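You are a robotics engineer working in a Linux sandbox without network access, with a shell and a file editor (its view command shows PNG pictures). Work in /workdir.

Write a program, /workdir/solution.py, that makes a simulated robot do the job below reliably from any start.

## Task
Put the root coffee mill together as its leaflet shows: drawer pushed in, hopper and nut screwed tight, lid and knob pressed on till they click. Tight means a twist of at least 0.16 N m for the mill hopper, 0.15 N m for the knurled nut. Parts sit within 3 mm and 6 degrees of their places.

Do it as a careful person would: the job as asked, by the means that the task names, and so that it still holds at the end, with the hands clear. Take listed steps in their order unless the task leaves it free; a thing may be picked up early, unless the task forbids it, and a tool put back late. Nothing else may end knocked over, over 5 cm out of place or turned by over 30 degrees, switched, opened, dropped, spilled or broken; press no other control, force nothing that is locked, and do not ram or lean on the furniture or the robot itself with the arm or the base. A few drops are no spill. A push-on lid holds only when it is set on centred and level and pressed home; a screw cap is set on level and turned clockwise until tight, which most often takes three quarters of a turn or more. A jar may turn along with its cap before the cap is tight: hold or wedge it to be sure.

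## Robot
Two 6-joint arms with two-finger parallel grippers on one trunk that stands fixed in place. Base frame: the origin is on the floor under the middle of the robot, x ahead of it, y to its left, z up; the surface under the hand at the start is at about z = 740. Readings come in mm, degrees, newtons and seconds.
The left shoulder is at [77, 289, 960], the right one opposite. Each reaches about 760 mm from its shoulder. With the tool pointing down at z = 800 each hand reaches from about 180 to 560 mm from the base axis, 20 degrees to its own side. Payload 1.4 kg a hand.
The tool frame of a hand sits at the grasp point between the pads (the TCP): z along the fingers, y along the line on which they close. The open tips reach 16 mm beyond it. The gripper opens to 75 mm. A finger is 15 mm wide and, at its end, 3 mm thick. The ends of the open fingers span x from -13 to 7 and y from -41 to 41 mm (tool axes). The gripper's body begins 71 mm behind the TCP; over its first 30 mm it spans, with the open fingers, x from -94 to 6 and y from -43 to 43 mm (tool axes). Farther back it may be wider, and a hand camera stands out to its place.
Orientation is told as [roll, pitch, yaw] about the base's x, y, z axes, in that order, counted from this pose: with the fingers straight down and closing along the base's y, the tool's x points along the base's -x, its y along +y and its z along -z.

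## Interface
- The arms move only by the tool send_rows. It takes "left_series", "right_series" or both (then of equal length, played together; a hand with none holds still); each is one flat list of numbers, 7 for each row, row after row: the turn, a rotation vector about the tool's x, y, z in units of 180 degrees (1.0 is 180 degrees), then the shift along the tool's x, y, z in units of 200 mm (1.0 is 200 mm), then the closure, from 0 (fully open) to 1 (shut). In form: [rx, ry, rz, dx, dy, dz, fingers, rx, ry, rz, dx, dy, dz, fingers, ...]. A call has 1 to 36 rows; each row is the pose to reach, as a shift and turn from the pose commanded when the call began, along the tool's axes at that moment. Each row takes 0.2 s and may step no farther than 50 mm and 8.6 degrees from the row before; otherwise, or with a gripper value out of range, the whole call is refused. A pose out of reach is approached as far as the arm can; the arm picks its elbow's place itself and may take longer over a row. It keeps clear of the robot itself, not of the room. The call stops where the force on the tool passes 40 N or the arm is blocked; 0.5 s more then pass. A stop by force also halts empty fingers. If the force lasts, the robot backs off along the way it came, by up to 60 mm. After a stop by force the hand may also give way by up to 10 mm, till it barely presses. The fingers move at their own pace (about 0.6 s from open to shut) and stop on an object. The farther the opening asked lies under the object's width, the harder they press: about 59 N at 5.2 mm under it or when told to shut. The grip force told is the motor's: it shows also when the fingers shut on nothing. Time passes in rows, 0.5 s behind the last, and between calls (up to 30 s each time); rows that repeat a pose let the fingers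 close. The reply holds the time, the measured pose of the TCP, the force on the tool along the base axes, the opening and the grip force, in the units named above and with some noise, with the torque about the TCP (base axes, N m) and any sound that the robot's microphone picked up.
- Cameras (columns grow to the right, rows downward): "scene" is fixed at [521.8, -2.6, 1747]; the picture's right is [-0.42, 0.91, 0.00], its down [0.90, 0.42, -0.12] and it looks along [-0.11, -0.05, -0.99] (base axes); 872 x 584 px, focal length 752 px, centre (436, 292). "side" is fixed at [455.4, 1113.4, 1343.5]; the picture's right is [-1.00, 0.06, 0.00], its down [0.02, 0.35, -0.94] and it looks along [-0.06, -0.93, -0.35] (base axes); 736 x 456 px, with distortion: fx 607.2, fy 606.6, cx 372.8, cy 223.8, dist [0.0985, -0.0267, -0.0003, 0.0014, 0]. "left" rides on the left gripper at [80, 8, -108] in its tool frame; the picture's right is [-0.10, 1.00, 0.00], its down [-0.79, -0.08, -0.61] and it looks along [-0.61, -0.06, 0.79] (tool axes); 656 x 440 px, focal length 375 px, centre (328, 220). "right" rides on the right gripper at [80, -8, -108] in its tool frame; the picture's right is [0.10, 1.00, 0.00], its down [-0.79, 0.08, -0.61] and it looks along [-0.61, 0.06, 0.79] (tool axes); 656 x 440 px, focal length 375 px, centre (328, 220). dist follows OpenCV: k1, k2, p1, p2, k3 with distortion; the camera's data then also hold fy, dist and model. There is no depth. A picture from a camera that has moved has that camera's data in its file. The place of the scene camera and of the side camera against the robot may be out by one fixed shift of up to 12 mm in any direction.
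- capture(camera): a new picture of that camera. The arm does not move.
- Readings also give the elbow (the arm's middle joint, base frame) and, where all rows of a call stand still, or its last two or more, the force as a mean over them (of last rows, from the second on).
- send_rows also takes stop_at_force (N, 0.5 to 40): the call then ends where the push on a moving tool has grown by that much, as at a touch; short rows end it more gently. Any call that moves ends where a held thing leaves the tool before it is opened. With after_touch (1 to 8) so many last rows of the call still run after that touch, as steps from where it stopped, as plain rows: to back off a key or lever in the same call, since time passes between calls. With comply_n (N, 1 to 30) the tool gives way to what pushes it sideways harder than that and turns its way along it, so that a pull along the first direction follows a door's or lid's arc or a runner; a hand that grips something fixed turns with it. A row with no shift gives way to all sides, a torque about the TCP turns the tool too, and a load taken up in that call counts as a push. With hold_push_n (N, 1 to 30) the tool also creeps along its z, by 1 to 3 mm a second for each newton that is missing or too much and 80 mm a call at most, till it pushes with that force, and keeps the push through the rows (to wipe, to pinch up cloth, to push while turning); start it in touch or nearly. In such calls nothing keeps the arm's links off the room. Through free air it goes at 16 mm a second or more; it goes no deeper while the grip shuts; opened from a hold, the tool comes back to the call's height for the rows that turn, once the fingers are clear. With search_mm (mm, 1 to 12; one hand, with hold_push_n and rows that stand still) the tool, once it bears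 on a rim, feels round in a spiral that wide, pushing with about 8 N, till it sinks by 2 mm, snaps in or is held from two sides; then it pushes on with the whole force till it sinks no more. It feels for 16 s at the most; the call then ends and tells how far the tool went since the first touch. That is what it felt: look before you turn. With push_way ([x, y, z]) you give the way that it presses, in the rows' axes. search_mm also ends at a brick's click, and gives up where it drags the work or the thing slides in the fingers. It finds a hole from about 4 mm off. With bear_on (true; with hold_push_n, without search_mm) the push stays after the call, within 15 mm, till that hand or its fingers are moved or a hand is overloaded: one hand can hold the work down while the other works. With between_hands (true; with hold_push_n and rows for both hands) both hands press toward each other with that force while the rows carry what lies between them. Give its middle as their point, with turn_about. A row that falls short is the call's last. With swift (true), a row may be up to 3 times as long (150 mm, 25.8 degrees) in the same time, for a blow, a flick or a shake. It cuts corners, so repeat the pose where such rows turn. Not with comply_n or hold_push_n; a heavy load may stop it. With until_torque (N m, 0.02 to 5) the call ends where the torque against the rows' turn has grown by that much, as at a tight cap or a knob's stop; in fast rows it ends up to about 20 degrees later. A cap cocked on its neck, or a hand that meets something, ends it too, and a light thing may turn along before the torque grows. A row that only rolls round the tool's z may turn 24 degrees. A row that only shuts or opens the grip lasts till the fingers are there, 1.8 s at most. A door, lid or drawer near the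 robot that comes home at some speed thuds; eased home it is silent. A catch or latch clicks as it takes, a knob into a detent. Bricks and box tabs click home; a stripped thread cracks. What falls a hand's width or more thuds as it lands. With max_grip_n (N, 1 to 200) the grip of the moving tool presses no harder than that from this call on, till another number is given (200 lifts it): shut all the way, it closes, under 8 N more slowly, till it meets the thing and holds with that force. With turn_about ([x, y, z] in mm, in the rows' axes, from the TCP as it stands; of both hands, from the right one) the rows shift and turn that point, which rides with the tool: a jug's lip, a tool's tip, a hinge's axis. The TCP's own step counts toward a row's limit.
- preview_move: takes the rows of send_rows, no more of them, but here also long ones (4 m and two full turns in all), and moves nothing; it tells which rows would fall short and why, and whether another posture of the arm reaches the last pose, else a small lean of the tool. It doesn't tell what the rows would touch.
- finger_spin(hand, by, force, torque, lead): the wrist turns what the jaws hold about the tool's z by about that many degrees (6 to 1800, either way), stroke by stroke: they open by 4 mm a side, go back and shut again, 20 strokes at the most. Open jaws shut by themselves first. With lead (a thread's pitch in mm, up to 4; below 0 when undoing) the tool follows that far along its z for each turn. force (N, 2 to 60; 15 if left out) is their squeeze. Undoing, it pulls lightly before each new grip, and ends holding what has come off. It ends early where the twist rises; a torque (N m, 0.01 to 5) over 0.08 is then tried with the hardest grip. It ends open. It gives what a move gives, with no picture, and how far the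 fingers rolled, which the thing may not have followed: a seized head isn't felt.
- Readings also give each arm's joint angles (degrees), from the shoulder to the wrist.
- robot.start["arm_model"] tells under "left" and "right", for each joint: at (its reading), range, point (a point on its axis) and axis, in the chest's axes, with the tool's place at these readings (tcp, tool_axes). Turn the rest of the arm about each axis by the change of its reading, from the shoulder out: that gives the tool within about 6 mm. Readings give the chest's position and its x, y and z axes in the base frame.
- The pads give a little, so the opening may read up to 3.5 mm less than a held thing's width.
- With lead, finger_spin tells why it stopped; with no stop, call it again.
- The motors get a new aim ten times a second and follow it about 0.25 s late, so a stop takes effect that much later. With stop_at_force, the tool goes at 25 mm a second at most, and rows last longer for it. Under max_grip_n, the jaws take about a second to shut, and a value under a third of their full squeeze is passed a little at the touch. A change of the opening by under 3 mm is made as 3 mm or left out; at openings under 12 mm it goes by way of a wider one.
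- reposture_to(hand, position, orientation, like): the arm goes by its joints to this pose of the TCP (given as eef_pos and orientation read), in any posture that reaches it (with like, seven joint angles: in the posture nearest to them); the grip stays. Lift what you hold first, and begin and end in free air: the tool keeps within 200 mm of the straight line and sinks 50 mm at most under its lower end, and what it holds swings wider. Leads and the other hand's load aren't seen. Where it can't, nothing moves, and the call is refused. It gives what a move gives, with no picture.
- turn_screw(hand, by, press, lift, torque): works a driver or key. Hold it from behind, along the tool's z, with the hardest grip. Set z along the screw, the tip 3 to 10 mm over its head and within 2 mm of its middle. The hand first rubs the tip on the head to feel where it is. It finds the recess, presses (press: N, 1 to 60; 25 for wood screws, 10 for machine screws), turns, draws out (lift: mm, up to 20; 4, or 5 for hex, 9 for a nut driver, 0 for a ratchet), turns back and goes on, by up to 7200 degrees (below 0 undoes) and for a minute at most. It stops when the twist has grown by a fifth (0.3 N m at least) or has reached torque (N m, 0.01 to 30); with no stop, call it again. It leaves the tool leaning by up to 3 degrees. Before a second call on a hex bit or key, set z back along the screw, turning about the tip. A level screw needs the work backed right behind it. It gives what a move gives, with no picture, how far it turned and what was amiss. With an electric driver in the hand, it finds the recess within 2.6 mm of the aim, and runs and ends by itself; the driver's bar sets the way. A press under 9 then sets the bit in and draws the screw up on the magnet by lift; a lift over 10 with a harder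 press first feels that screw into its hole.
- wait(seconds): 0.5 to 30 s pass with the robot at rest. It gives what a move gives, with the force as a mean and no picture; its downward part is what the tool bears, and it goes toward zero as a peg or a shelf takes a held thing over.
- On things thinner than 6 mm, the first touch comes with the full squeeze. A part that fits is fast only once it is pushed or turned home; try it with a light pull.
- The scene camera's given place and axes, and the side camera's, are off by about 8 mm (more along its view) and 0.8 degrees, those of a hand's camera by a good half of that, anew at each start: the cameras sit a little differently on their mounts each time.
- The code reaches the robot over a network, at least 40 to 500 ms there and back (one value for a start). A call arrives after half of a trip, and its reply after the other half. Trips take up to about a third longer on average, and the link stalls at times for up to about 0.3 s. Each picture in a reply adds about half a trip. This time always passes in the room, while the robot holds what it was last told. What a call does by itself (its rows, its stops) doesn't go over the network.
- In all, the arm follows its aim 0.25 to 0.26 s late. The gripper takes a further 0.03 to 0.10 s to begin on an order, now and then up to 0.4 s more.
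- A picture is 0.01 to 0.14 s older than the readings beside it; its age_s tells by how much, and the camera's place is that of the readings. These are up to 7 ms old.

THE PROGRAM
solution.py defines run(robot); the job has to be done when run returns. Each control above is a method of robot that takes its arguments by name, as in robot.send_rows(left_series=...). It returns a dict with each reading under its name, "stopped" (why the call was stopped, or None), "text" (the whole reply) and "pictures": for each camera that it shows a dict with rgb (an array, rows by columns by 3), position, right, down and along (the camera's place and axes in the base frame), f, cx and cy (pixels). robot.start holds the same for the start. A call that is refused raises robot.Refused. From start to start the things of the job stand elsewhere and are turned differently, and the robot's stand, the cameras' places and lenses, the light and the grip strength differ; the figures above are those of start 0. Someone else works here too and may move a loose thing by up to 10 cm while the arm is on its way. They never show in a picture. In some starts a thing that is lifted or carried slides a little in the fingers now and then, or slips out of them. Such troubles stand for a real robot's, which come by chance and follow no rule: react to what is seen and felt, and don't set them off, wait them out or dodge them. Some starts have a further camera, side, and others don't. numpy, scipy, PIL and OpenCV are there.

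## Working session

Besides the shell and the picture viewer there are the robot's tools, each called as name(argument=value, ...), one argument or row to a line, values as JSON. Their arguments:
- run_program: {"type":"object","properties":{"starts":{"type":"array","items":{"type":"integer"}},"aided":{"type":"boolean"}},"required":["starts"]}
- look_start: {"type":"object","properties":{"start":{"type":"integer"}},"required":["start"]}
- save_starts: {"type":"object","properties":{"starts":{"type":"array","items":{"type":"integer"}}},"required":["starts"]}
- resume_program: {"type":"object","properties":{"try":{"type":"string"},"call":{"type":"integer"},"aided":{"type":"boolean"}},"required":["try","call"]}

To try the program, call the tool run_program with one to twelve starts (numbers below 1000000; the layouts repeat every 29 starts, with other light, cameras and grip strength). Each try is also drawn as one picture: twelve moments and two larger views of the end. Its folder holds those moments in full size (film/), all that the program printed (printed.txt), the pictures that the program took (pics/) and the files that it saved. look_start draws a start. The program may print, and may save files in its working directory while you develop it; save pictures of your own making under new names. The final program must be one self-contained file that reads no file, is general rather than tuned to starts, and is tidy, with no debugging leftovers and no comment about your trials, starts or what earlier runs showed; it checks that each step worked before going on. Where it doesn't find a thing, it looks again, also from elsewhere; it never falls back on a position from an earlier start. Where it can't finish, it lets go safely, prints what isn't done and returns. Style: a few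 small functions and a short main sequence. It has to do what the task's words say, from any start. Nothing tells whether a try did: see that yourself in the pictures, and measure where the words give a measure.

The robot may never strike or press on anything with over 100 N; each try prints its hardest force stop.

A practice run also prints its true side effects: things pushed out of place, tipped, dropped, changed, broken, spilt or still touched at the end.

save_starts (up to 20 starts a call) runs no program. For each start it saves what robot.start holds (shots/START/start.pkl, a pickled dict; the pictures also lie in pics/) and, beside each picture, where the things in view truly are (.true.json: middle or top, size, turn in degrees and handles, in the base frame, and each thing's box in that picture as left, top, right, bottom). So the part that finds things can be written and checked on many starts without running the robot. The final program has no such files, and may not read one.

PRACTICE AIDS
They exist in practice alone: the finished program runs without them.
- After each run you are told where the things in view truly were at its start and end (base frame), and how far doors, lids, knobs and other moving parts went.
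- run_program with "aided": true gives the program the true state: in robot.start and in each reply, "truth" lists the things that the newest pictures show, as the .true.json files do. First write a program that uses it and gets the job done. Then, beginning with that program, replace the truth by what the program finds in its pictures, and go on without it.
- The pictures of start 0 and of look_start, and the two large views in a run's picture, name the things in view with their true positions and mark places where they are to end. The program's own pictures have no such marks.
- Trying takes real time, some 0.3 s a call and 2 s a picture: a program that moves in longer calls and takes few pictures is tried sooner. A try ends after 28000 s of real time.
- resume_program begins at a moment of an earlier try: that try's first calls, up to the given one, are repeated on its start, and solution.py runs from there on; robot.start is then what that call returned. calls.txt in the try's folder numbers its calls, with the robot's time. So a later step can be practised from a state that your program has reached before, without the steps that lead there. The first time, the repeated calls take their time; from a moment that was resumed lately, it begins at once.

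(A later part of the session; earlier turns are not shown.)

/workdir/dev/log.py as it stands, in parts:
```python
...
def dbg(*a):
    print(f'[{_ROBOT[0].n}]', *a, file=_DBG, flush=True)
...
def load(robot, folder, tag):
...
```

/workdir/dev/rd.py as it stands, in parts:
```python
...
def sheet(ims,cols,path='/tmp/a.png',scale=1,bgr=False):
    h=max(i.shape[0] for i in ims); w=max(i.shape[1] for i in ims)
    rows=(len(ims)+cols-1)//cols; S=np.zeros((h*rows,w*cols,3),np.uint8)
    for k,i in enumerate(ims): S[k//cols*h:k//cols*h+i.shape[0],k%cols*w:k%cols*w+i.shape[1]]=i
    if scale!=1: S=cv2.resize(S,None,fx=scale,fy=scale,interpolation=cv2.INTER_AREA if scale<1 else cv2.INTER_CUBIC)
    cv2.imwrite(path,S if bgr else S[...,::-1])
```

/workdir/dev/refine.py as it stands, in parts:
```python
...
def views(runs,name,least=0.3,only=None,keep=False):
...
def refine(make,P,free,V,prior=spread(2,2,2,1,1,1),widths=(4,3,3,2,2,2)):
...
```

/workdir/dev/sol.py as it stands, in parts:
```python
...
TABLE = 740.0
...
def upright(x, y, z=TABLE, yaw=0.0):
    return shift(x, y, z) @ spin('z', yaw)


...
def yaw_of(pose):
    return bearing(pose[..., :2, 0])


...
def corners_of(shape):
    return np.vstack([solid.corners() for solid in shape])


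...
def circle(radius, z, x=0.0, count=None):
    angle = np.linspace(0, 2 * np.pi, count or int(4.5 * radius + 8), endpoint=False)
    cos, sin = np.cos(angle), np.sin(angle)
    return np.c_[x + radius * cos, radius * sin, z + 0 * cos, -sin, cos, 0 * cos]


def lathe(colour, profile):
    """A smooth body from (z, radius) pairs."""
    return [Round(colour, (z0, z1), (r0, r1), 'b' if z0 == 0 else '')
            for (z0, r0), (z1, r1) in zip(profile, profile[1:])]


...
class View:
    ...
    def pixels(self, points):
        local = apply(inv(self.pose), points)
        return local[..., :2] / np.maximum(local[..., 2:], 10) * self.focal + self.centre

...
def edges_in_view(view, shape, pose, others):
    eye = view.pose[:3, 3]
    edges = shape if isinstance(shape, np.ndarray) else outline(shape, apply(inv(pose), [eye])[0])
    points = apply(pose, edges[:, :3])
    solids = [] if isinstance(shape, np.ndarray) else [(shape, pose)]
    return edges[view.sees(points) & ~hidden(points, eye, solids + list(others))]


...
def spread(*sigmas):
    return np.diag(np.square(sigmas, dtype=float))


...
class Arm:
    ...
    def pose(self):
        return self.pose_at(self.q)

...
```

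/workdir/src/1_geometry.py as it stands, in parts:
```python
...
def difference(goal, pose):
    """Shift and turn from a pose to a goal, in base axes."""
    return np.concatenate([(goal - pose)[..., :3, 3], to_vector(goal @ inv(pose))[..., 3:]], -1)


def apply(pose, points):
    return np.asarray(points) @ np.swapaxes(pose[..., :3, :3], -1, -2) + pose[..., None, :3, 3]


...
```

```bash
cd /workdir; cat /tmp/dry.txt | cut -c1-260; sed -n '/STEP set_on spacer/,$p' runs/026_start6/dbg.txt | grep -v " fit \| follow " | cut -c1-165 | sed 's/ gap [0-9.]* lag.*//' | head -150
```

```text
 0 492,-112,135 | lid~ r0 c4 e81 | cran~ l0 c5 e96 18s
 1 527,20,180 | cran~ r0 c8 e80 | hopp r38 c5 e36 10s
 2 528,18,180 | draw~ l10 c6 e48 | lid~ l0 c6 e64 20s
 3 527,-148,135 | nut~ r0 c5 e68 20s
 5 529,-145,135 | lid~ r0 c5 e68 | cran~ r0 c5 e68 | !!there is no way to take the nut 24s
 6 493,-111,135 | draw~ l50 c7 e43 32s
 7 566,-113,135 | !!there is no way to take the spacer | cran~ l0 c6 e55 12s
 8 529,-75,135 | draw~ l0 c4 e51 | cran~ l0 c6 e54 19s
 9 526,-76,135 | lid~ r0 c5 e66 | nut~ r0 c5 e51 16s
10 427,321,180 | !!there is no way to push the drawer 5s
11 428,369,180 9s
12 527,19,180 | draw~ r0 c5 e83 | cran~ r0 c8 e94 15s
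13 531,-77,135 | cran~ r0 c6 e139 | knob~ r52 c15 e55 17s
14 563,-110,135 | draw~ r40 c8 e46 | cran~ l0 c6 e54 | nut l52 c7 e36 21s
15 527,321,180 | hopp~ l0 c5 e94 | nut~ l0 c4 e82 | !!there is no way to take the crank 13s
16 494,-111,135 | draw~ r12 c4 e47 | burr~ r48 c13 e47 | cran~ r0 c5 e111 33s
17 427,419,180 | lid~ l0 c3 e96 | spac~ l0 c4 e118 15s
18 530,-148,135 | draw~ l30 c7 e49 | burr~ r0 c6 e48 | hopp~ r60 c12 e30 32s
19 527,320,180 | lid~ l0 c4 e94 | !!there is no way to take the crank 9s
20 492,-112,135 | knob~ r0 c4 e83 | spac r-30 c8 e78 | nut r52 c7 e35 27s
21 493,-111,135 12s
22 577,-31,180 | cran~ r0 c33 e62 | knob~ r0 c7 e54 | cran~ r0 c33 e62 | cran~ r0 c33 e62 | cran~ r0 c33 e62 | cran~ r0 c33 e62 | cran~ r0 c33 e62 | cran~ r0 c33 e62 | cran~ r0 c33 e62 | cran~ r0 c33 e62 | cran~ r0 c33 e62 | cran~ r0 c33 e62 180s
23 492,-113,135 | draw l0 c4 e32 | cran~ l0 c4 e65 11s
24 458,-145,135 | cran~ l0 c6 e46 12s
25 455,-145,135 | draw~ l18 c4 e46 | burr~ r0 c5 e58 | spac~ r0 c4 e87 20s
26 494,-111,135 | nut~ r0 c4 e50 | cran~ l0 c5 e60 14s
27 459,-148,135 | cran~ l0 c4 e55 | knob r38 c5 e40 12s
28 527,-147,135 | draw~ l35 c7 e47 | knob~ r0 c4 e66 | cran~ r0 c5 e111 25s
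[263] t=813 STEP set_on spacer
[263] CARRY spacer right [0. 0.] 120 3.2 0 [491.5 -99.4 882.7]
[265] t=820 take
[276] t=854 lower spacer
[277]    AT [  0.8  -0.8 173. ] [-0.3  0.2] yaw -119.8
[278]    AT [  0.8  -0.8 173.1] [-0.5  0.1] yaw -119.8
[280]    AT [  0.6  -1.2 176.5] [ 0.2 -0.4] yaw -119.8
[282]    AT [  0.5   0.9 173.5] [0.  0.1] yaw -120.0
[284]    AT [  0.9   0.9 174.3] [0. 0.] yaw -120.1
[286]    AT [ -0.3  -0.1 175.4] [ 0.1 -0.1] yaw -120.1
[288]    AT [ -1.1  -0.  153.7] [ 0.2 -0.1] yaw -119.9
[290]    AT [ -1.7  -0.2 143.7] [ 0.2 -0.6] yaw -120.1
[290] t=887 leave spacer
[293] t=896 check spacer
[294]    SEEN spacer [ -1.7  -0.3 143.7] [ 0.1 -0.6] yaw -120.1
[296]    SEEN spacer [ -1.5  -0.3 142.7] [ 0.  -0.6] yaw -120.1
[296] t=904 STEP set_on crank
[296] CARRY crank right [15.  0.] 180 1.8 0 [491.5 -99.4 893. ]
[298] t=912 take
[307] t=939 lower crank
[308]    AT [  0.2  -1.8 175.7] [ 0.1 -0.2] yaw 90.2
[309]    AT [  0.2  -1.5 176. ] [ 0.3 -0.3] yaw 90.2
[311]    AT [ -0.3   0.1 171.5] [-0.3  0.2] yaw 89.8
[313]    AT [ -0.7   0.2 153.2] [-0.3  0.4] yaw 89.9
[313] t=953 leave crank
[316] t=962 check crank
[317]    SEEN crank [ -0.6   0.3 153.7] [-0.3  7.8] yaw 90.7
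[317] t=962 STEP screw_nut nut
[317] CARRY nut right [15.  0.] 45 1.6 0 [491.5 -99.4 901. ]
[319] t=972 take
[328] t=999 lower nut
[329]    AT [ -3.9  -2.6 175.8] [-0.1 -0.3] yaw -135.0
[330]    AT [ -4.   -2.7 175.8] [-0.1 -0.3] yaw -135.0
[332]    AT [ -0.9   0.3 178.4] [-0.  -0.1] yaw -135.3
[334]    AT [ -0.8   0.5 175.5] [-0.7  0.6] yaw -135.1
[336]    AT [  0.3  -1.1 179.3] [ 0.7 -0.8] yaw -135.0
[338]    AT [  0.1   1.2 175.1] [-0.5  0.8] yaw -135.1
[341]    AT [  0.4   0.9 166.8] [ 0.1 -0.2] yaw -135.0
[342]    TWIST False T [ 5. -1.  8.] F [-8.6, -4.5, -6.2] lag [ 0.2  0.4 -0.7  0.5 -0.6  0.8] gap 23.6
[342] t=1034 leave nut
[346]    SEEN crank [ -0.2   0.4 153.9] [-0.5 13.5] yaw 66.0
[354] t=1078 tighten right 30 90 8.8
[354] t=1078 reach nut
[358]    SEEN nut [  0.5   0.8 166.9] [ 0.6 -0. ] yaw -179.3
[360]    SEEN nut [  0.4   0.8 166.9] [ 0.7 -0. ] yaw -179.3
[363]    TWIST False T [ 4. -9.  6.] F [-4.2, -3.9, 0.4] lag [ 0.4  0.7 -1.3  1.4 -0.9  0.5] gap 23.6 guard [ 0.   0.1  0.1 -0.  -0.1 -0. ]
[366]    SEEN nut [  0.3   0.8 166.9] [ 0.6 -0.2] yaw -179.3
[368]    TWIST False T [ 3. -9.  6.] F [-4.2, -4.2, 0.4] lag [ 0.4  0.7 -1.3  1.4 -1.1  0.8] gap 23.6 guard [ 0.   0.1  0.1 -0.  -0.  -0.1]
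[371]    SEEN nut [  0.3   0.8 166.7] [ 0.5 -0.4] yaw -179.3
[373]    TWIST False T [ 2. -9.  7.] F [-4.4, -4.0, 0.6] lag [ 0.1  0.7 -1.3  1.4 -0.6  0.6] gap 23.8 guard [-0.   0.2  0.1 -0.1 -0.  -0.1]
[376]    SEEN nut [  0.2   0.8 166.6] [ 0.6 -0.5] yaw -179.3
[378]    TWIST False T [  3. -11.   8.] F [-8.1, -3.9, -0.4] lag [ 0.3  0.8 -1.2  1.1 -1.   0.7] gap 23.8 guard [-0.   0.2  0.1 -0.1 -0.  -0.1]
[381]    SEEN nut [  0.1   0.5 166.6] [ 0.  -0.5] yaw -179.3
[383]    TWIST False T [ -1. -10.  11.] F [-6.6, -4.3, 0.2] lag [ 0.3  1.  -1.6  1.5 -1.1  0.9] gap 23.8 guard [ 0.   0.2  0.2 -0.1 -0.  -0.1]
[386]    SEEN nut [  0.1   0.5 166.3] [ 0.1 -0.5] yaw -179.3
[388]    TWIST False T [ 2. -9.  9.] F [-4.8, -3.5, -0.4] lag [ 0.3  0.7 -1.1  1.2 -0.9  0.5] gap 23.8 guard [ 0.   0.2  0.2 -0.1 -0.1 -0.1]
[391]    SEEN nut [  0.1   0.5 166. ] [ 0.1 -0.5] yaw -179.3
[393]    TWIST False T [-12. -11.  10.] F [-7.0, -3.9, 0.8] lag [ 0.3  0.8 -1.4  1.3 -1.   0.8] gap 23.8 guard [ 0.   0.2  0.2 -0.1 -0.1 -0.2]
[396]    SEEN nut [  0.    0.5 165.9] [ 0.2 -0.4] yaw -179.3
[398]    TWIST False T [ -3. -10.  12.] F [-3.2, -2.2, 0.0] lag [ 0.2  0.7 -1.2  1.2 -1.1  0.9] gap 23.9 guard [ 0.   0.3  0.2 -0.2 -0.2 -0.2]
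[401]    SEEN nut [ -0.    0.4 165.6] [-0.  -0.2] yaw -179.3
[403]    TWIST False T [ 6. -9. 13.] F [-5.4, -3.8, 0.7] lag [ 0.2  0.8 -1.4  1.4 -0.7  0.6] gap 23.9 guard [-0.   0.3  0.2 -0.2 -0.2 -0.2]
[406]    SEEN nut [ -0.    0.5 165.4] [-0.  -0.3] yaw -179.3
[408]    TWIST False T [ -4. -10.  12.] F [-3.3, -2.2, 0.2] lag [ 0.3  0.8 -1.4  1.4 -0.8  0.8] gap 23.9 guard [-0.   0.3  0.2 -0.2 -0.2 -0.2]
[411]    SEEN nut [ -0.    0.5 165.2] [-0.2 -0.2] yaw -179.3
[413]    TWIST False T [  7. -12.   5.] F [-5.9, -3.4, 0.5] lag [ 0.2  0.7 -1.2  1.  -0.8  0.7] gap 23.9 guard [-0.   0.3  0.2 -0.3 -0.2 -0.2]
[416]    SEEN nut [  0.    0.5 164.9] [-0.1 -0.3] yaw -179.3
[418]    TWIST False T [ -4. -16.   7.] F [-5.8, -4.0, -0.3] lag [ 0.4  1.  -1.7  1.5 -1.3  0.7] gap 23.9 guard [-0.   0.3  0.2 -0.3 -0.2 -0.2]
[421]    SEEN nut [ -0.    0.5 164.6] [-0.2 -0.2] yaw -179.3
[423]    TWIST False T [ 3. -8.  8.] F [-5.0, -2.2, -0.6] lag [ 0.2  0.6 -1.   0.9 -0.8  0.7] gap 23.8 guard [-0.   0.3  0.2 -0.3 -0.2 -0.2]
[426]    SEEN nut [ -0.    0.5 164.4] [-0.2 -0.5] yaw -179.3
[428]    TWIST False T [  8. -15.   6.] F [-7.5, -3.6, -0.2] lag [ 0.3  0.8 -1.3  1.3 -0.8  0.6] gap 23.6 guard [-0.   0.4  0.2 -0.3 -0.2 -0.3]
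[431]    SEEN nut [  0.    0.5 164.3] [-0.1 -0.6] yaw -179.3
[433]    TWIST False T [  5. -11.  13.] F [-6.2, -4.3, 0.4] lag [ 0.4  0.8 -1.3  1.2 -1.   0.6] gap 23.4 guard [-0.   0.4  0.2 -0.3 -0.2 -0.3]
[436]    SEEN nut [  0.1   0.5 164.1] [-0.1 -0.6] yaw -179.3
[438]    TWIST False T [  2. -12.  10.] F [-5.0, -2.9, 0.4] lag [ 0.3  0.7 -1.1  1.1 -0.8  0.7] gap 23.2 guard [-0.   0.4  0.2 -0.3 -0.2 -0.3]
[441]    SEEN nut [  0.    0.5 163.7] [-0.1 -0.7] yaw -179.3
[443]    TWIST False T [  4. -10.  12.] F [-7.7, -4.3, -0.3] lag [ 0.3  0.8 -1.3  1.3 -1.   0.8] gap 23.2 guard [-0.   0.4  0.2 -0.3 -0.2 -0.3]
[446]    SEEN nut [ -0.    0.4 163.4] [-0.1 -0.5] yaw -179.3
[448]    TWIST False T [  3. -12.  13.] F [-5.5, -3.4, -1.1] lag [ 0.3  0.7 -1.2  1.1 -1.   0.8] gap 23.6 guard [-0.   0.4  0.2 -0.3 -0.2 -0.3]
[451]    SEEN nut [  0.    0.6 163.2] [ 0.  -0.4] yaw -179.3
[453]    TWIST False T [  2. -10.   5.] F [-5.3, -3.8, 0.2] lag [ 0.3  0.6 -1.1  1.1 -0.9  0.7] gap 23.6 guard [-0.   0.4  0.2 -0.4 -0.2 -0.3]
[456]    SEEN nut [ -0.    0.6 163. ] [ 0.2 -0.5] yaw -179.3
[458]    TWIST False T [ -2. -10.  12.] F [-6.5, -3.3, -0.4] lag [ 0.3  0.9 -1.4  1.2 -1.2  0.9] gap 23.8 guard [-0.   0.4  0.2 -0.4 -0.2 -0.3]
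[461]    SEEN nut [ -0.1   0.4 162.7] [ 0.  -0.6] yaw -179.3
[463]    TWIST False T [-8. -7. 11.] F [-5.4, -4.0, -0.6] lag [ 0.3  0.8 -1.4  1.4 -0.8  1. ] gap 23.9 guard [-0.   0.4  0.2 -0.4 -0.2 -0.3]
[466]    SEEN nut [ -0.1   0.5 162.6] [-0.1 -0.5] yaw -179.3
[468]    TWIST False T [ 7. -4. 10.] F [-5.1, -3.6, 0.1] lag [ 0.3  0.7 -1.1  1.  -0.9  0.4] gap 23.9 guard [-0.   0.4  0.2 -0.4 -0.2 -0.3]
[471]    SEEN nut [ -0.    0.5 162.4] [-0.1 -0.6] yaw -179.3
[473]    TWIST False T [  0. -15.   9.] F [-4.1, -2.2, -0.5] lag [ 0.2  0.9 -1.5  1.6 -0.8  0.4] gap 23.9 guard [-0.   0.4  0.2 -0.4 -0.2 -0.3]
[476]    SEEN nut [ -0.1   0.4 162. ] [-0.2 -0.7] yaw -179.3
[478]    TWIST False T [ 10. -18.   9.] F [-7.1, -3.9, 0.9] lag [ 0.4  1.1 -1.8  1.7 -1.1  0.8] gap 23.9 guard [-0.   0.4  0.2 -0.3 -0.2 -0.3]
[481]    SEEN nut [ -0.1   0.4 161.8] [-0.1 -0.5] yaw -179.3
[483]    TWIST False T [ 1. -9. 22.] F [-6.7, -3.3, -0.3] lag [ 0.2  0.9 -1.6  1.5 -1.   1. ] gap 23.6 guard [-0.1  0.4  0.2 -0.1 -1.4 -0.3]
[486]    SEEN nut [ -0.    0.4 161.6] [-0.1 -0.8] yaw -179.3
[488] EVENT {'stopped': 'stopped in row 4 (right hand): the torque grew by the amount asked; the commanded pose is now the measured one'}
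[488]    TWIST True T [-1. 12. -7.] F [-4.1, -0.6, -0.1] lag [0. 0. 0. 0. 0. 0.] gap 23.2 guard [-0.2  0.4  0.2  0.3 -2.4 -0.6]
[492]    SEEN nut [  0.    0.5 161.6] [-0.1 -0.9] yaw -179.3
[494]    PULL 0.12 yaw -91.4
[495]    PULL 0.09 yaw -94.2
[496]    PULL 0.16 yaw -97.1
[497]    PULL 0.11 yaw -100.0
[498]    PULL 0.17 yaw -102.9
[499]    PULL 0.13 yaw -105.8
[500]    PULL 0.15 yaw -108.6
[501]    PULL 0.15 yaw -111.4
[502]    PULL 0.15 yaw -114.3
[503]    PULL 0.21 yaw -116.8
[504]    PULL 0.23 yaw -120.1
[505]    PULL 0.2 yaw -122.7
[506]    PULL 0.19 yaw -125.5
[507]    PULL 0.22 yaw -128.4
[508]    PULL 0.21 yaw -131.3
[509]    PULL 0.24 yaw -133.9
[510]    PULL 0.24 yaw -136.6
[511]    PULL 0.27 yaw -139.8
[512]    PULL 0.24 yaw -142.7
[513]    PULL 0.25 yaw -145.3
[514]    PULL 0.24 yaw -148.1
[518]    SEEN nut [  0.1   0.4 161.4] [-0.2 -0.8] yaw -179.3
[520] EVENT {'stopped': 'stopped in row 16 (right hand): the torque grew by the amount asked; the commanded pose is now the measured on'}
[520]    TWIST True T [  5.  14. -11.] F [-0.6, 1.0, 1.1] lag [0. 0. 0. 0. 0. 0.] gap 23.4 guard [-0.4  0.4  0.4  0.8 -5.4 -1. ]
[524]    SEEN nut [  0.1   0.4 161.5] [-0.2 -0.8] yaw -179.3
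[526]    PULL 0.14 yaw -91.8
[527]    PULL 0.18 yaw -94.6
[528]    PULL 0.24 yaw -96.8
[529]    PULL 0.26 yaw -99.9
[530]    PULL 0.33 yaw -102.3
[531]    PULL 0.38 yaw -105.1
[532]    PULL 0.41 yaw -107.7
[533]    PULL 0.44 yaw -110.3
[535] t=1582 leave nut
[536] t=1586 check nut
[537]    SEEN nut [  0.    0.4 161.5] [-0.  -0.7] yaw -179.3
[542] t=1610 STEP aim_crank crank
[546]    SEEN crank [  0.7  -0.  154.1] [-0.3 12. ] yaw -56.0
[546] t=1623 reach nut
[549]    SEEN nut [  0.1  -0.2 160.6] [-0.1 -0.1] yaw -180.0
[551]    SEEN nut [  0.2  -0.3 160.6] [-0.1 -0.2] yaw -180.0
[553]    TWIST False T [ 1. -8. -8.] F [-7.7, -1.1, -1.6] lag [-0.2  0.3 -0.5  0.4  0.5 -0.9] gap 23.8
[554] t=1649 leave nut
[556]    SEEN crank [ -0.3   0.4 153.4] [0.  0.4] yaw 72.0
[556] t=1654 reach nut
[559]    SEEN nut [  0.2  -0.2 160.2] [-0.1 -0.2] yaw -180.0
[561]    SEEN nut [  0.2  -0.2 160.3] [ 0.1 -0. ] yaw -180.0
[563]    TWIST False T [  6.   5. -14.] F [-5.6, -2.5, 1.1] lag [-0.2  0.3 -0.6  0.7  0.8 -0.8] gap 23.2
[564] t=1675 leave nut
[566]    SEEN crank [ -0.1   0.3 152.8] [-0.1  0.4] yaw 89.6
[566] t=1680 STEP press_on knob
[566] CARRY knob right [37.5  0. ] 15 3.8 0 [ 445.2 -145.7  900. ]
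```

```bash
cd /workdir && cat > dev/show.sh <<'E'
#!/bin/bash
# show.sh RUN 'from regex' [lines] ['to regex']
sed -n "/$2/,${4:+/$4/}${4:-\$}p" /workdir/runs/$1/dbg.txt 2>/dev/null | grep -v " fit \| follow " | sed 's/ gap [0-9.]* lag.*//; s/  */ /g; s/; the commanded pose.*//' | cut -c1-130 | head -${3:-60}
E
cat > dev/show.sh <<'E'
#!/bin/bash
# show.sh RUN 'from regex' [lines] ['drop regex']
sed -n "/$2/,\$p" /workdir/runs/$1/dbg.txt | grep -v "${4:- fit \| follow }" | sed 's/ gap [0-9.]* lag.*//; s/  */ /g; s/\[ /[/g; s/; the commanded pose.*//' | cut -c1-130 | head -${3:-60}
E
chmod +x dev/show.sh; for s in 6 4 0; do echo == $s; dev/show.sh 026_start$s 'STEP press_on knob' 36; done; grep -c . runs/026_start6/dbg.txt; tail -1 runs/026_start*/dbg.txt
```

```text
== 6
[566] t=1680 STEP press_on knob
[566] CARRY knob right [37.5 0. ] 15 3.8 0 [445.2 -145.7 900. ]
[568] t=1689 take
[577] SLID 0.65 0.74 [-1.8 -1.5 0.7 -0.5 0.1 -0. ]
[578] t=1717 lower knob
[579] SEEN crank [-0. 0.4 152.8] [-0.4 0.6] yaw 89.8
[579] AT [-0.7 63.4 195.2] [0.2 -1. ] yaw -134.2
[580] SEEN crank [0.1 0.4 152.8] [-0.6 0.6] yaw 89.9
[580] AT [-0.8 63.3 195.1] [0.2 -1.1] yaw -134.2
[582] SEEN crank [0.1 0.4 152.8] [-0.6 0.7] yaw 89.9
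[582] AT [-1.1 66.9 182.2] [-0.3 0.3] yaw -135.5
[584] (wide) 0.52 0.56 [-0.8 -0.2 0.4 0.7 -0.9 -0. ]
[584] SEEN crank [0.2 0.4 152.7] [-0.7 0.6] yaw 90.0
[584] AT [0.1 66.5 184.4] [0. 0.2] yaw -135.1
[586] SLID 0.53 0.61 [-1.8 -0.2 0.8 0.9 -0.4 0. ]
[586] SEEN crank [0. 0.4 153. ] [-0.7 0.4] yaw 91.3
[586] AT [-0.2 68.3 163.4] [0.5 -0.5] yaw -135.1
[587] PRESS [0.8 70. 161.8] [0.3 -0.1] yaw -135.0 F [0.7, -0.1, 3.5]
[588] PRESS [1. 70.9 160.6] [0.2 0.1] yaw -135.0 F [-0.6, 0.2, 8.3]
[589] PRESS [1. 71.9 159.4] [0.2 0.3] yaw -135.1 F [1.1, 0.6, 10.8]
[590] EVENT {'heard': 'snap'}
[590] PRESS [2.6 73.6 156.9] [0.1 0.8] yaw -135.0 F [0.6, 0.0, 14.5]
[591] PRESS [0.2 70. 161.5] [0.4 -0.3] yaw -135.1 F [-2.0, -0.5, -0.3]
[592] SEEN crank [0. 0.5 152.8] [-0.8 1. ] yaw 91.6
[592] AT [0.1 69.9 162. ] [0.5 -0.4] yaw -135.1
[592] t=1746 leave knob
[595] t=1755 check knob
[596] SEEN knob [0.1 69.8 162.6] [0.3 -0.5] yaw -135.1
[598] SEEN knob [-1. 69.3 166.5] [0.3 -0.3] yaw -135.1
[598] TROUBLE the knob is not home
[598] t=1761 recover
[600] t=1768 survey
[602] t=1776 reach knob
[605] SEEN knob [0. 69.2 162.6] [0.2 -0.5] yaw -135.1
[607] SEEN knob [-1. 70.1 162.2] [0.1 -0.5] yaw -135.1
[609] SEEN crank [0.1 0.5 152.8] [-0.8 1.1] yaw 93.1
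== 4
[593] t=1654 STEP press_on knob
[593] CARRY knob left [30. 0.] 0 3.0 0 [516. 59.8 900. ]
[595] t=1662 take
[603] (wide) 0.57 0.61 [-1.6 -0.6 1. -0.2 0.2 0. ]
[604] t=1685 lower knob
[605] SLID 0.57 0.74 [-3.6 1.7 2.7 0. 0.3 -0. ]
[605] SEEN crank [-0.7 0.6 151.9] [1.3 -1.2] yaw 87.9
[605] AT [3.2 61.7 194.4] [-1.5 -0.3] yaw 150.4
[606] SEEN crank [-0.7 0.5 151.8] [1.4 -1.4] yaw 87.9
[606] AT [3.3 61.6 194.5] [-1.5 -0.5] yaw 150.5
[608] SEEN crank [-0.7 0.6 151.6] [1.5 -0.4] yaw 89.2
[608] AT [3.7 64.6 180.7] [-0.1 0.5] yaw 150.3
[610] (wide) 0.71 0.76 [-0.2 0.2 0.4 -0.5 -1.2 0. ]
[610] SEEN crank [-0.6 0.6 151.6] [1.7 -0.1] yaw 89.7
[610] AT [1.7 67.6 183.6] [-0.1 -0.2] yaw 149.8
[612] SEEN crank [-0.6 0.7 151.7] [1.8 -0.1] yaw 89.8
[612] AT [3.5 66.1 184.4] [-0.1 -0.1] yaw 149.8
[614] (wide) 0.70 0.74 [-0.3 0.2 0.4 -0.7 -1.5 0. ]
[614] SEEN crank [-0.6 0.7 151.7] [2.1 -0.1] yaw 89.8
[614] AT [2. 66.4 183.9] [0. 0.1] yaw 150.0
[616] SEEN crank [-0.7 0.5 151.4] [1.8 -2.1] yaw 95.0
[616] AT [-6. 68.8 180.9] [0.5 -3.1] yaw 150.1
[618] SEEN crank [-0.9 0.3 150.8] [1.4 -3.1] yaw 98.2
[618] AT [-10.5 69.2 181. ] [1.2 -4.7] yaw 150.2
[620] SEEN crank [-0.9 0.6 151.1] [0.9 -6.4] yaw 95.7
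[620] AT [2.3 64.7 181.8] [0.1 0.5] yaw 150.1
[622] (wide) 0.70 0.74 [-0.7 0.6 0.2 1. 1.1 -0. ]
[622] SEEN crank None
[622] AT [-6.2 66.6 181.1] [-0. 0.3] yaw 149.6
[624] SEEN crank [-0.9 0.6 151.2] [1. -0.3] yaw 101.9
[624] AT [-7.2 62.8 184.9] [-0.3 -0.3] yaw 150.1
[626] (wide) 0.69 0.72 [-0.5 0. 0.3 -0.9 -1. -0. ]
[626] SEEN crank [-0.9 0.6 151.2] [1.1 -0.9] yaw 101.4
[626] AT [-8.7 62.7 185.6] [-0. -0.2] yaw 150.1
[628] SEEN crank [-0.8 0.6 151.8] [1.5 -0.1] yaw 101.0
[628] AT [-9.2 62.5 164.7] [-0. 0.1] yaw 150.2
== 0
[536] t=1522 STEP press_on knob
[536] CARRY knob left [45. 0.] 345 4.5 0 [440.6 -152.8 900. ]
[541] t=1544 take
[550] t=1567 lower knob
[551] SEEN crank [-0.4 1. 152.5] [1.2 -4.3] yaw 83.7
[551] AT [-2.5 64.1 181. ] [-0.2 0.4] yaw -165.1
[552] SEEN crank [-0.5 1. 152.4] [1.7 -3. ] yaw 85.9
[552] AT [-2.2 64.2 181. ] [-0.2 0.5] yaw -165.2
[554] SEEN crank [-0.5 0.9 152.5] [2.2 -1.6] yaw 87.9
[554] AT [7.7 66.3 185.8] [-0.1 -0.2] yaw -165.5
[556] SEEN crank [-0.6 0.8 152.5] [2.6 -1.3] yaw 88.5
[556] AT [6.5 65.5 186.5] [-0. 0.] yaw -165.1
[558] SEEN crank [-0.6 0.7 152.6] [2.7 -1. ] yaw 89.0
[558] AT [7.2 64.7 184.1] [-0. -0.2] yaw -164.9
[560] SEEN crank [-0.7 0.6 152.5] [3.2 -0.8] yaw 95.3
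[560] AT [-1.2 65. 179.4] [-0.9 -2.8] yaw -164.9
[562] SEEN crank [-0.7 0.6 152.4] [2.8 -7.2] yaw 87.0
[562] AT [-9.2 63.9 178.9] [-1.6 -5.1] yaw -164.6
[564] SEEN crank None
[564] AT [5.9 62.4 185.6] [0. -0.] yaw -164.7
[566] SEEN crank None
[566] AT [4.9 63. 182.7] [0. 0.2] yaw -165.0
[568] SEEN crank [-0.9 0.9 152.2] [2.4 -5.4] yaw 90.5
[568] AT [3.7 62.3 159.2] [0.2 -0.1] yaw -164.6
[569] PRESS [14.8 61.1 149.5] [1.2 2.4] yaw -164.6 F [0.8, -1.5, 1.8]
[570] PRESS [33.8 59.9 123.4] [3.1 7.5] yaw -164.6 F [0.0, -0.1, 2.4]
[571] PRESS [13.1 61.7 137.1] [1.2 2.8] yaw -164.6 F [1.7, -2.6, -2.4]
[572] SEEN crank None
[572] AT [11.9 62.8 136.4] [1.4 2.3] yaw -164.6
[572] t=1618 leave knob
[574] EVENT {'heard': 'thud'}
[575] t=1625 check knob
[576] SEEN knob None
[578] SEEN knob None
[578] TROUBLE the knob is not on the mill
[578] t=1630 recover
962tail: option used in invalid context -- 1
```

```bash
cd /workdir && python3 dev/ov.py 026_start6 568 584 596 598 -k4 -z3 -w330 -c330,190 && cp /tmp/a.png /tmp/b.png; python3 dev/ov.py 026_start0 551 558 560 568  -k2; cat dev/refine.py; cat /tmp/t5.py
```

```text
"""refine(make, params, free, runs, name): Gauss-Newton on shape parameters over logged views"""
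import sys,glob,types,pickle; sys.path.insert(0,'/workdir/dev')
from sol import *; import sol,rd,ov
def views(runs,name,least=0.3,only=None,keep=False):
    out=[]
    for run in runs:
        for p in sorted(glob.glob(f'/workdir/runs/{run}*')):
            L=rd.load(p,False); F=ov.fits(p); mounts={}
            for ck in glob.glob(p+'/ck_*.pkl')[:1]: mounts={a['side']:a['mount'] for a in pickle.load(open(ck,'rb'))['arms']}
            for f in F:
                side=L[f['n']][1].get('camera')
                if f['name']=='fingers': mounts[side]=inv(f['pose'])@f['view']
                if f['name']!=name or f['support']<least or f['count']<40 or (only and not only(f)): continue
                pic=dict(L[f['n']][2]['pictures'][side]); pic['rgb']=cv2.imdecode(np.frombuffer(pic['rgb'],np.uint8),1)[...,::-1]
                gap=[o[side+'_finger_gap'] for _,_,o in L[:f['n']] if side+'_finger_gap' in o][-1]
                v=HandView(pic,mounts[side],gap); v.pose=f['view']
                v.contrast(np.zeros((1,1,2)),np.ones((1,2))); v.rgb=v.rgb if keep else None; f['run']=p
                out.append([v,f['pose'],[([getattr(sol,c)(**k) for c,k in o[0]],o[1]) for o in f['others'] if o[0]!=0],f])
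    return out
def refine(make,P,free,V,prior=spread(2,2,2,1,1,1),widths=(4,3,3,2,2,2)):
    P=dict(P); P0=dict(P)
    for width in widths:
        H=np.eye(len(free))*0.5; g=-0.5*np.array([P[k]-P0[k] for k in free]); keep=[]; S=[]
        for item in V:
            v,pose,others,f=item; eye=v.pose[:3,3]; le=apply(inv(pose),[eye])[0]; sh=make(P,f); E=outline(sh,le); pts=apply(pose,E[:,:3])
            m=v.sees(pts)&~hidden(pts,eye,[(sh,pose)]+others)
            if m.sum()<15: continue
            px,nr,fol=project_edges(v,E[m],pose); d,w=nearest_edges(v,px,nr,width); A=np.einsum('ni,nik->nk',nr,fol); B=[]
            for k in free:
                for eps in (1e-3,-1e-3):
                    E2=outline(make({**P,k:P[k]+eps},f),le)
                    if len(E2)==len(E): break
                B.append(((v.pixels(apply(pose,E2[m,:3]))-px)*nr).sum(1)/eps if len(E2)==len(E) else 0*d)
            B=np.array(B).T; B[abs(B)>20]=0; Wa=A*w[:,None]; Haa=A.T@Wa+inv(prior); Hab=Wa.T@B; ga=Wa.T@d+inv(prior)@to_vector(inv(pose)@f['pose'])
            H+=B.T@(B*w[:,None])-Hab.T@np.linalg.solve(Haa,Hab); g+=B.T@(w*d)-Hab.T@np.linalg.solve(Haa,ga); keep.append((item,Haa,Hab,ga)); S.append(w.mean())
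        dp=np.linalg.solve(H,g)
        for k,x in zip(free,dp): P[k]+=x
        for item,Haa,Hab,ga in keep: item[1]=item[1]@from_vector(np.linalg.solve(Haa,ga-Hab@dp))
    print(len(keep),'views support %.3f'%np.mean(S),' '.join(f'{k}={P[k]:.2f}({s:.2f})' for k,s in zip(free,np.sqrt(np.diag(inv(H))))))
    return P
import sys; sys.path.insert(0,'/workdir/dev')
from sol import *; import refine,ov,glob,rd
name=sys.argv[1]
def crank(P,f):
    h,w,t=P['h'],P['w'],P['t']
    return [Box('iron',(-w,-h),(-w,w),(0,t)),Box('iron',(h,w),(-w,w),(0,t)),Box('iron',(-h,h),(-w,-h),(0,t)),Box('iron',(-h,h),(h,w),(0,t)),
      Box('iron',(w,P['end']),(-P['aw'],P['aw']),(P['a0'],P['a1'])),Round('steel',(P['a1'],P['p1']),(P['r'],P['r']),'b',x=P['x']),Round('steel',(P['p1'],P['p2']),(P['r'],P['r2']),'t',x=P['x'])]
def nut(P,f): return [Round('gold',(0,P['z1']),(P['r'],P['r']),'bt')]+[Round('gold',(P['z1'],P['z2']),(P['r1'],P['r2']),'b'),Round('gold',(P['z2'],P['z3']),(P['r2'],P['r3'])),Round('gold',(P['z3'],P['z4']),(P['r3'],P['r4']))]
def lid(P,f): return [Round('iron',(0,P['z1']),(P['r0'],P['r0']),'b'),Round('iron',(P['z1'],P['z2']),(P['r1'],P['r1']),'bt',6.3),Round('iron',(P['z2'],P['z3']),(P['r2'],P['r2']),'bth',P['h'])]
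def ring(P,f): return [Round('steel',(0,P['z']),(P['r'],P['r']),'bth',P['h'])]
def knob(P,f): return lathe('red',[(0,P['r0']),(9,P['r1']),(17,P['r2']),(22,P['r3']),(26,P['r4']),(P['z'],P['r5'])])
M={'crank':(crank,dict(h=3.9,w=10,t=7.8,end=74,aw=6.1,a0=1,a1=7,p1=23,p2=25.5,r=3,r2=2,x=65.5),['w']),
   'nut':(nut,dict(r=12.4,z1=10.8,r1=8.3,z2=13,r2=7.2,z3=15.5,r3=4.8,z4=17,r4=1.5),['z2','z3']),
   'lid':(lid,dict(z1=5,r0=25.5,z2=8.8,r1=29,z3=17.8,r2=13,h=6.3),['r1']),'spacer':(ring,dict(z=9,r=11.1,h=7),[]),'burr':(ring,dict(z=16,r=18.9,h=14.9),[]),'hopper':(ring,dict(z=50,r=29,h=26),[]),
   'knob':(knob,dict(r0=8.6,r1=11.4,r2=12.3,r3=12,r4=9,z=29,r5=3),['z'])}
make,P,fixed=M[name]
V=refine.views(['02[01]','01[4-9]'],name,0.3,keep=True); print(len(V))
P=refine.refine(make,P,[k for k in P if k not in fixed],V,prior=spread(.7,.7,.7,1,1,1)); ims=[]
for v,pose,others,f in V:
    sh=make(P,f); Q=v.pixels(apply(pose,corners_of(sh))); c=(Q.min(0)+Q.max(0))/2; size=max(np.ptp(Q,axis=0).max()+16,40); z=320/size
    A=np.array([[z,0,160-z*c[0]],[0,z,160-z*c[1]]]); im=cv2.warpAffine(np.clip(v.rgb*1.4,0,255).astype(np.uint8),A,(320,320),flags=cv2.INTER_CUBIC)
    for u in v.pixels(apply(pose,edges_in_view(v,sh,pose,others)[:,:3]))*z+A[:,2]: cv2.circle(im,tuple(np.round(u).astype(int)),1,(255,0,255),-1)
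    cv2.putText(im,f"{f['run'][-9:]} {f['n']} {f['support']:.2f}",(3,14),0,0.45,(255,255,0),1); ims.append(im)
rd.sheet([ims[i] for i in np.linspace(0,len(ims)-1,5).astype(int)],5,path=f'/tmp/m_{name}.png')
```

View /tmp/b.png

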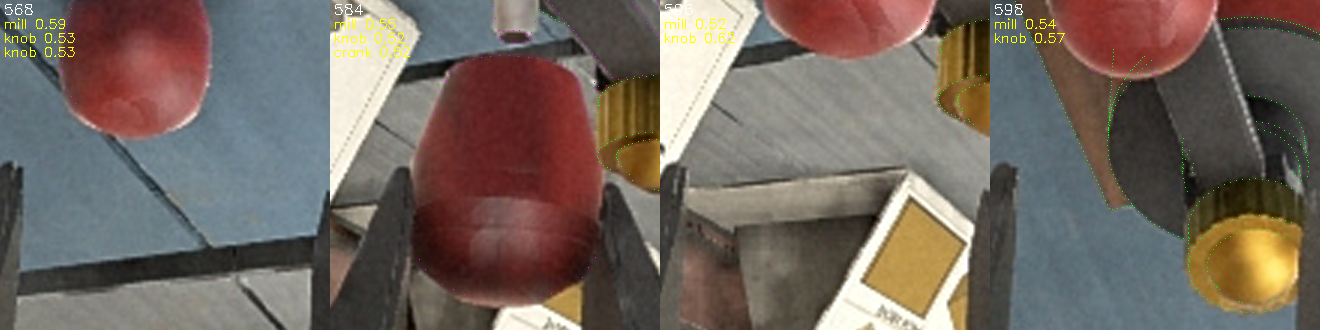

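View /tmp/a.png

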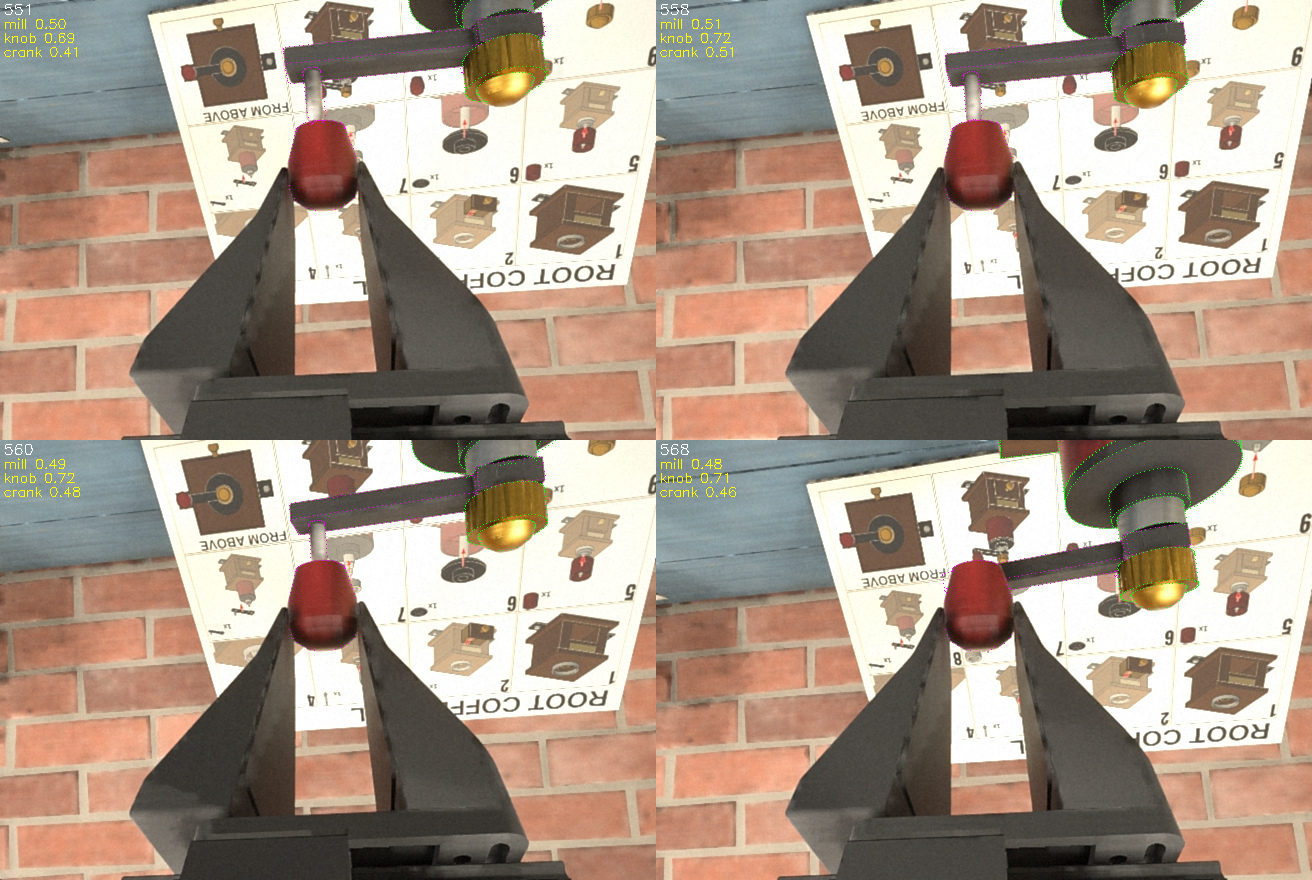

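```bash
cd /workdir && python3 - <<'E'
import json,glob
f=sorted(glob.glob('shots/0/pics/*scene*.true.json'))[0]; d=json.load(open(f)); d=d if isinstance(d,list) else d.get('things',d)
for t in d:
    if any(k in str(t.get('name')) for k in ('knob','nut','spacer','burr','hopper','crank','drawer','spindle')): print({k:v for k,v in t.items() if k!='box'})
E
for s in 0 1 4 6; do sed -n '/STEP press_on knob/,$p' runs/026_start$s/dbg.txt | grep " AT " | head -1 | sed 's/.* gap/gap/'; done
cat > /tmp/t6.py <<'E'
import sys; sys.path.insert(0,'/workdir/dev')
from sol import *; import refine,ov,glob,rd
Z=(0,5,10,15,19,23,26,28)
def knob(P,f): return lathe('red',[(z,P[f'r{z}']) for z in Z]+[(P['z'],1.0)])
P={f'r{z}':float(np.interp(z,(0,9,17,22,26,29),(8.6,11.2,12.3,11.9,9.5,3))) for z in Z}; P['z']=29
V=refine.views(['026','02[01]'],'knob',0.4,keep=True); print(len(V))
T=[v for v in V if abs(v[3]['guess'][2,3]-TABLE)<0.5]; print(len(T),[round(norm(v[0].pose[:3,3]-v[1][:3,3])) for v in T])
for v in T: v[3]['pose']=v[1]=upright(*v[1][:2,3],yaw=yaw_of(v[1]))
for name,W,prior in (('table',T,spread(3,3,0.3,0.1,0.1,0.1)),):
    Q=refine.refine(knob,P,list(P),W,prior=prior)
H=[v for v in V if v[3]['guess'][2,3]>TABLE+10][::3]
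for v in H: v[3]['pose']=v[1]=v[3]['guess']
Q=refine.refine(knob,Q,list(P),T+H,prior=spread(1.5,1.5,0.5,0.3,0.3,0.1))
E
OMP_NUM_THREADS=1 python3 /tmp/t6.py
```

```text
{'name': 'mill drawer', 'centre': [452.0, 117.0, 758.0], 'size': [58.0, 98.0, 36.0], 'yaw': -143.0, 'tilt': 0, 'foot_top_z': [740.0, 776.0]}
{'name': 'burr spindle', 'centre': [376.0, -180.0, 794.0], 'size': [25.0, 25.0, 103.0], 'yaw': -166.0, 'tilt': 0, 'foot_top_z': [742.0, 845.0]}
{'name': 'ring burr', 'centre': [597.0, -118.0, 748.0], 'size': [38.0, 38.0, 16.0], 'yaw': 80.0, 'tilt': 0, 'foot_top_z': [740.0, 756.0]}
{'name': 'spacer ring', 'centre': [425.0, 39.0, 744.0], 'size': [22.0, 22.0, 9.0], 'yaw': -42.0, 'tilt': 0, 'foot_top_z': [740.0, 749.0]}
{'name': 'mill crank', 'centre': [332.0, 39.0, 753.0], 'size': [84.0, 20.0, 26.0], 'yaw': 14.0, 'tilt': 0, 'foot_top_z': [740.0, 765.0]}
{'name': 'mill hopper', 'centre': [651.0, -40.0, 765.0], 'size': [58.0, 58.0, 50.0], 'yaw': -172.0, 'tilt': 0, 'foot_top_z': [740.0, 790.0]}
{'name': 'hopper lid', 'centre': [403.0, -62.0, 749.0], 'size': [58.0, 58.0, 18.0], 'yaw': -170.0, 'tilt': 0, 'foot_top_z': [740.0, 758.0]}
{'name': 'knurled nut', 'centre': [280.0, -126.0, 748.0], 'size': [25.0, 25.0, 17.0], 'yaw': 88.0, 'tilt': 0, 'foot_top_z': [740.0, 757.0]}
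{'name': 'crank knob', 'centre': [581.0, 102.0, 754.0], 'size': [25.0, 25.0, 29.0], 'yaw': -159.0, 'tilt': 0, 'foot_top_z': [740.0, 769.0]}
{'name': 'spindle block', 'centre': [376.0, -180.0, 748.0], 'size': [56.0, 56.0, 17.0], 'yaw': -166.0, 'tilt': 0, 'foot_top_z': [740.0, 757.0]}
gap 23.6 lag [-0. -0.  0. -0. -0. -0.]
gap 23.7 lag [-0. -0.  0. -0.  0.  0.]
gap 23.6 lag [-0.  0. -0.  0.  0.  0.]
gap 23.2 lag [ 0.  0.  0. -0. -0.  0.]Traceback (most recent call last):
  File "/tmp/t6.py", line 6, in <module>
    V=refine.views(['026','02[01]'],'knob',0.4,keep=True); print(len(V))
  File "/workdir/dev/refine.py", line 8, in views
    L=rd.load(p,False); F=ov.fits(p); mounts={}
  File "/workdir/dev/rd.py", line 5, in load
    f=open(p+'/log.pkl','rb'); L=[]
FileNotFoundError: [Errno 2] No such file or directory: '/workdir/runs/021_start29/log.pkl'
```

```bash
cd /workdir && ls -la runs/026*/log.pkl | awk '{print $5,$9}'; sed -i "s/\['026','02\[01\]'\]/['026']/" /tmp/t6.py && cat >> /tmp/t6.py <<'E'
ims=[]
for v,pose,others,f in [T[0],T[2],T[4]]+H[::len(H)//3][:3]:
    sh=knob(Q,f); W=v.pixels(apply(pose,corners_of(sh))); c=(W.min(0)+W.max(0))/2; size=max(np.ptp(W,axis=0).max()+16,40); z=420/size
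    A=np.array([[z,0,210-z*c[0]],[0,z,210-z*c[1]]]); im=cv2.warpAffine(np.clip(v.rgb*1.3,0,255).astype(np.uint8),A,(420,420),flags=cv2.INTER_CUBIC)
    for u in v.pixels(apply(pose,edges_in_view(v,sh,pose,others)[:,:3]))*z+A[:,2]: cv2.circle(im,tuple(np.round(u).astype(int)),1,(0,255,0),-1)
    for u in f['px'][0]*z+A[:,2]: cv2.circle(im,tuple(np.round(u).astype(int)),1,(255,255,0),-1)
    ims.append(im); print(difference(pose,f['guess']))
rd.sheet(ims,3)
E
OMP_NUM_THREADS=1 python3 /tmp/t6.py
```

```text
30467799 runs/026_start0/log.pkl
42758969 runs/026_start1/log.pkl
8312489 runs/026_start2/log.pkl
26685800 runs/026_start4/log.pkl
29021095 runs/026_start6/log.pkl
163
20 [186, 186, 148, 137, 201, 201, 183, 160, 200, 200, 164, 152, 259, 259, 175, 158, 202, 202, 163, 149]
20 views support 0.597 r0=8.44(0.06) r5=9.67(0.07) r10=11.30(0.08) r15=12.07(0.08) r19=12.21(0.09) r23=11.53(0.11) r26=10.11(0.17) r28=5.88(0.41) z=29.78(0.27)
68 views support 0.584 r0=8.62(0.03) r5=9.81(0.04) r10=11.50(0.04) r15=12.03(0.05) r19=12.04(0.06) r23=11.30(0.06) r26=9.76(0.08) r28=5.99(0.20) z=28.91(0.23)
[-0.03 -0.   -0.01  0.   -0.01  0.  ]
[-0.01 -0.49 -0.29  0.09 -0.03 -0.09]
[-0.61  0.38  0.04  0.01 -0.02 -0.  ]
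[-0.15 -0.08  0.   -0.01  0.03 -0.  ]
[ 0.18 -0.12 -0.16 -0.05  0.04 -0.  ]
[ 0.11 -0.04 -0.21 -0.03  0.02 -0.  ]
```

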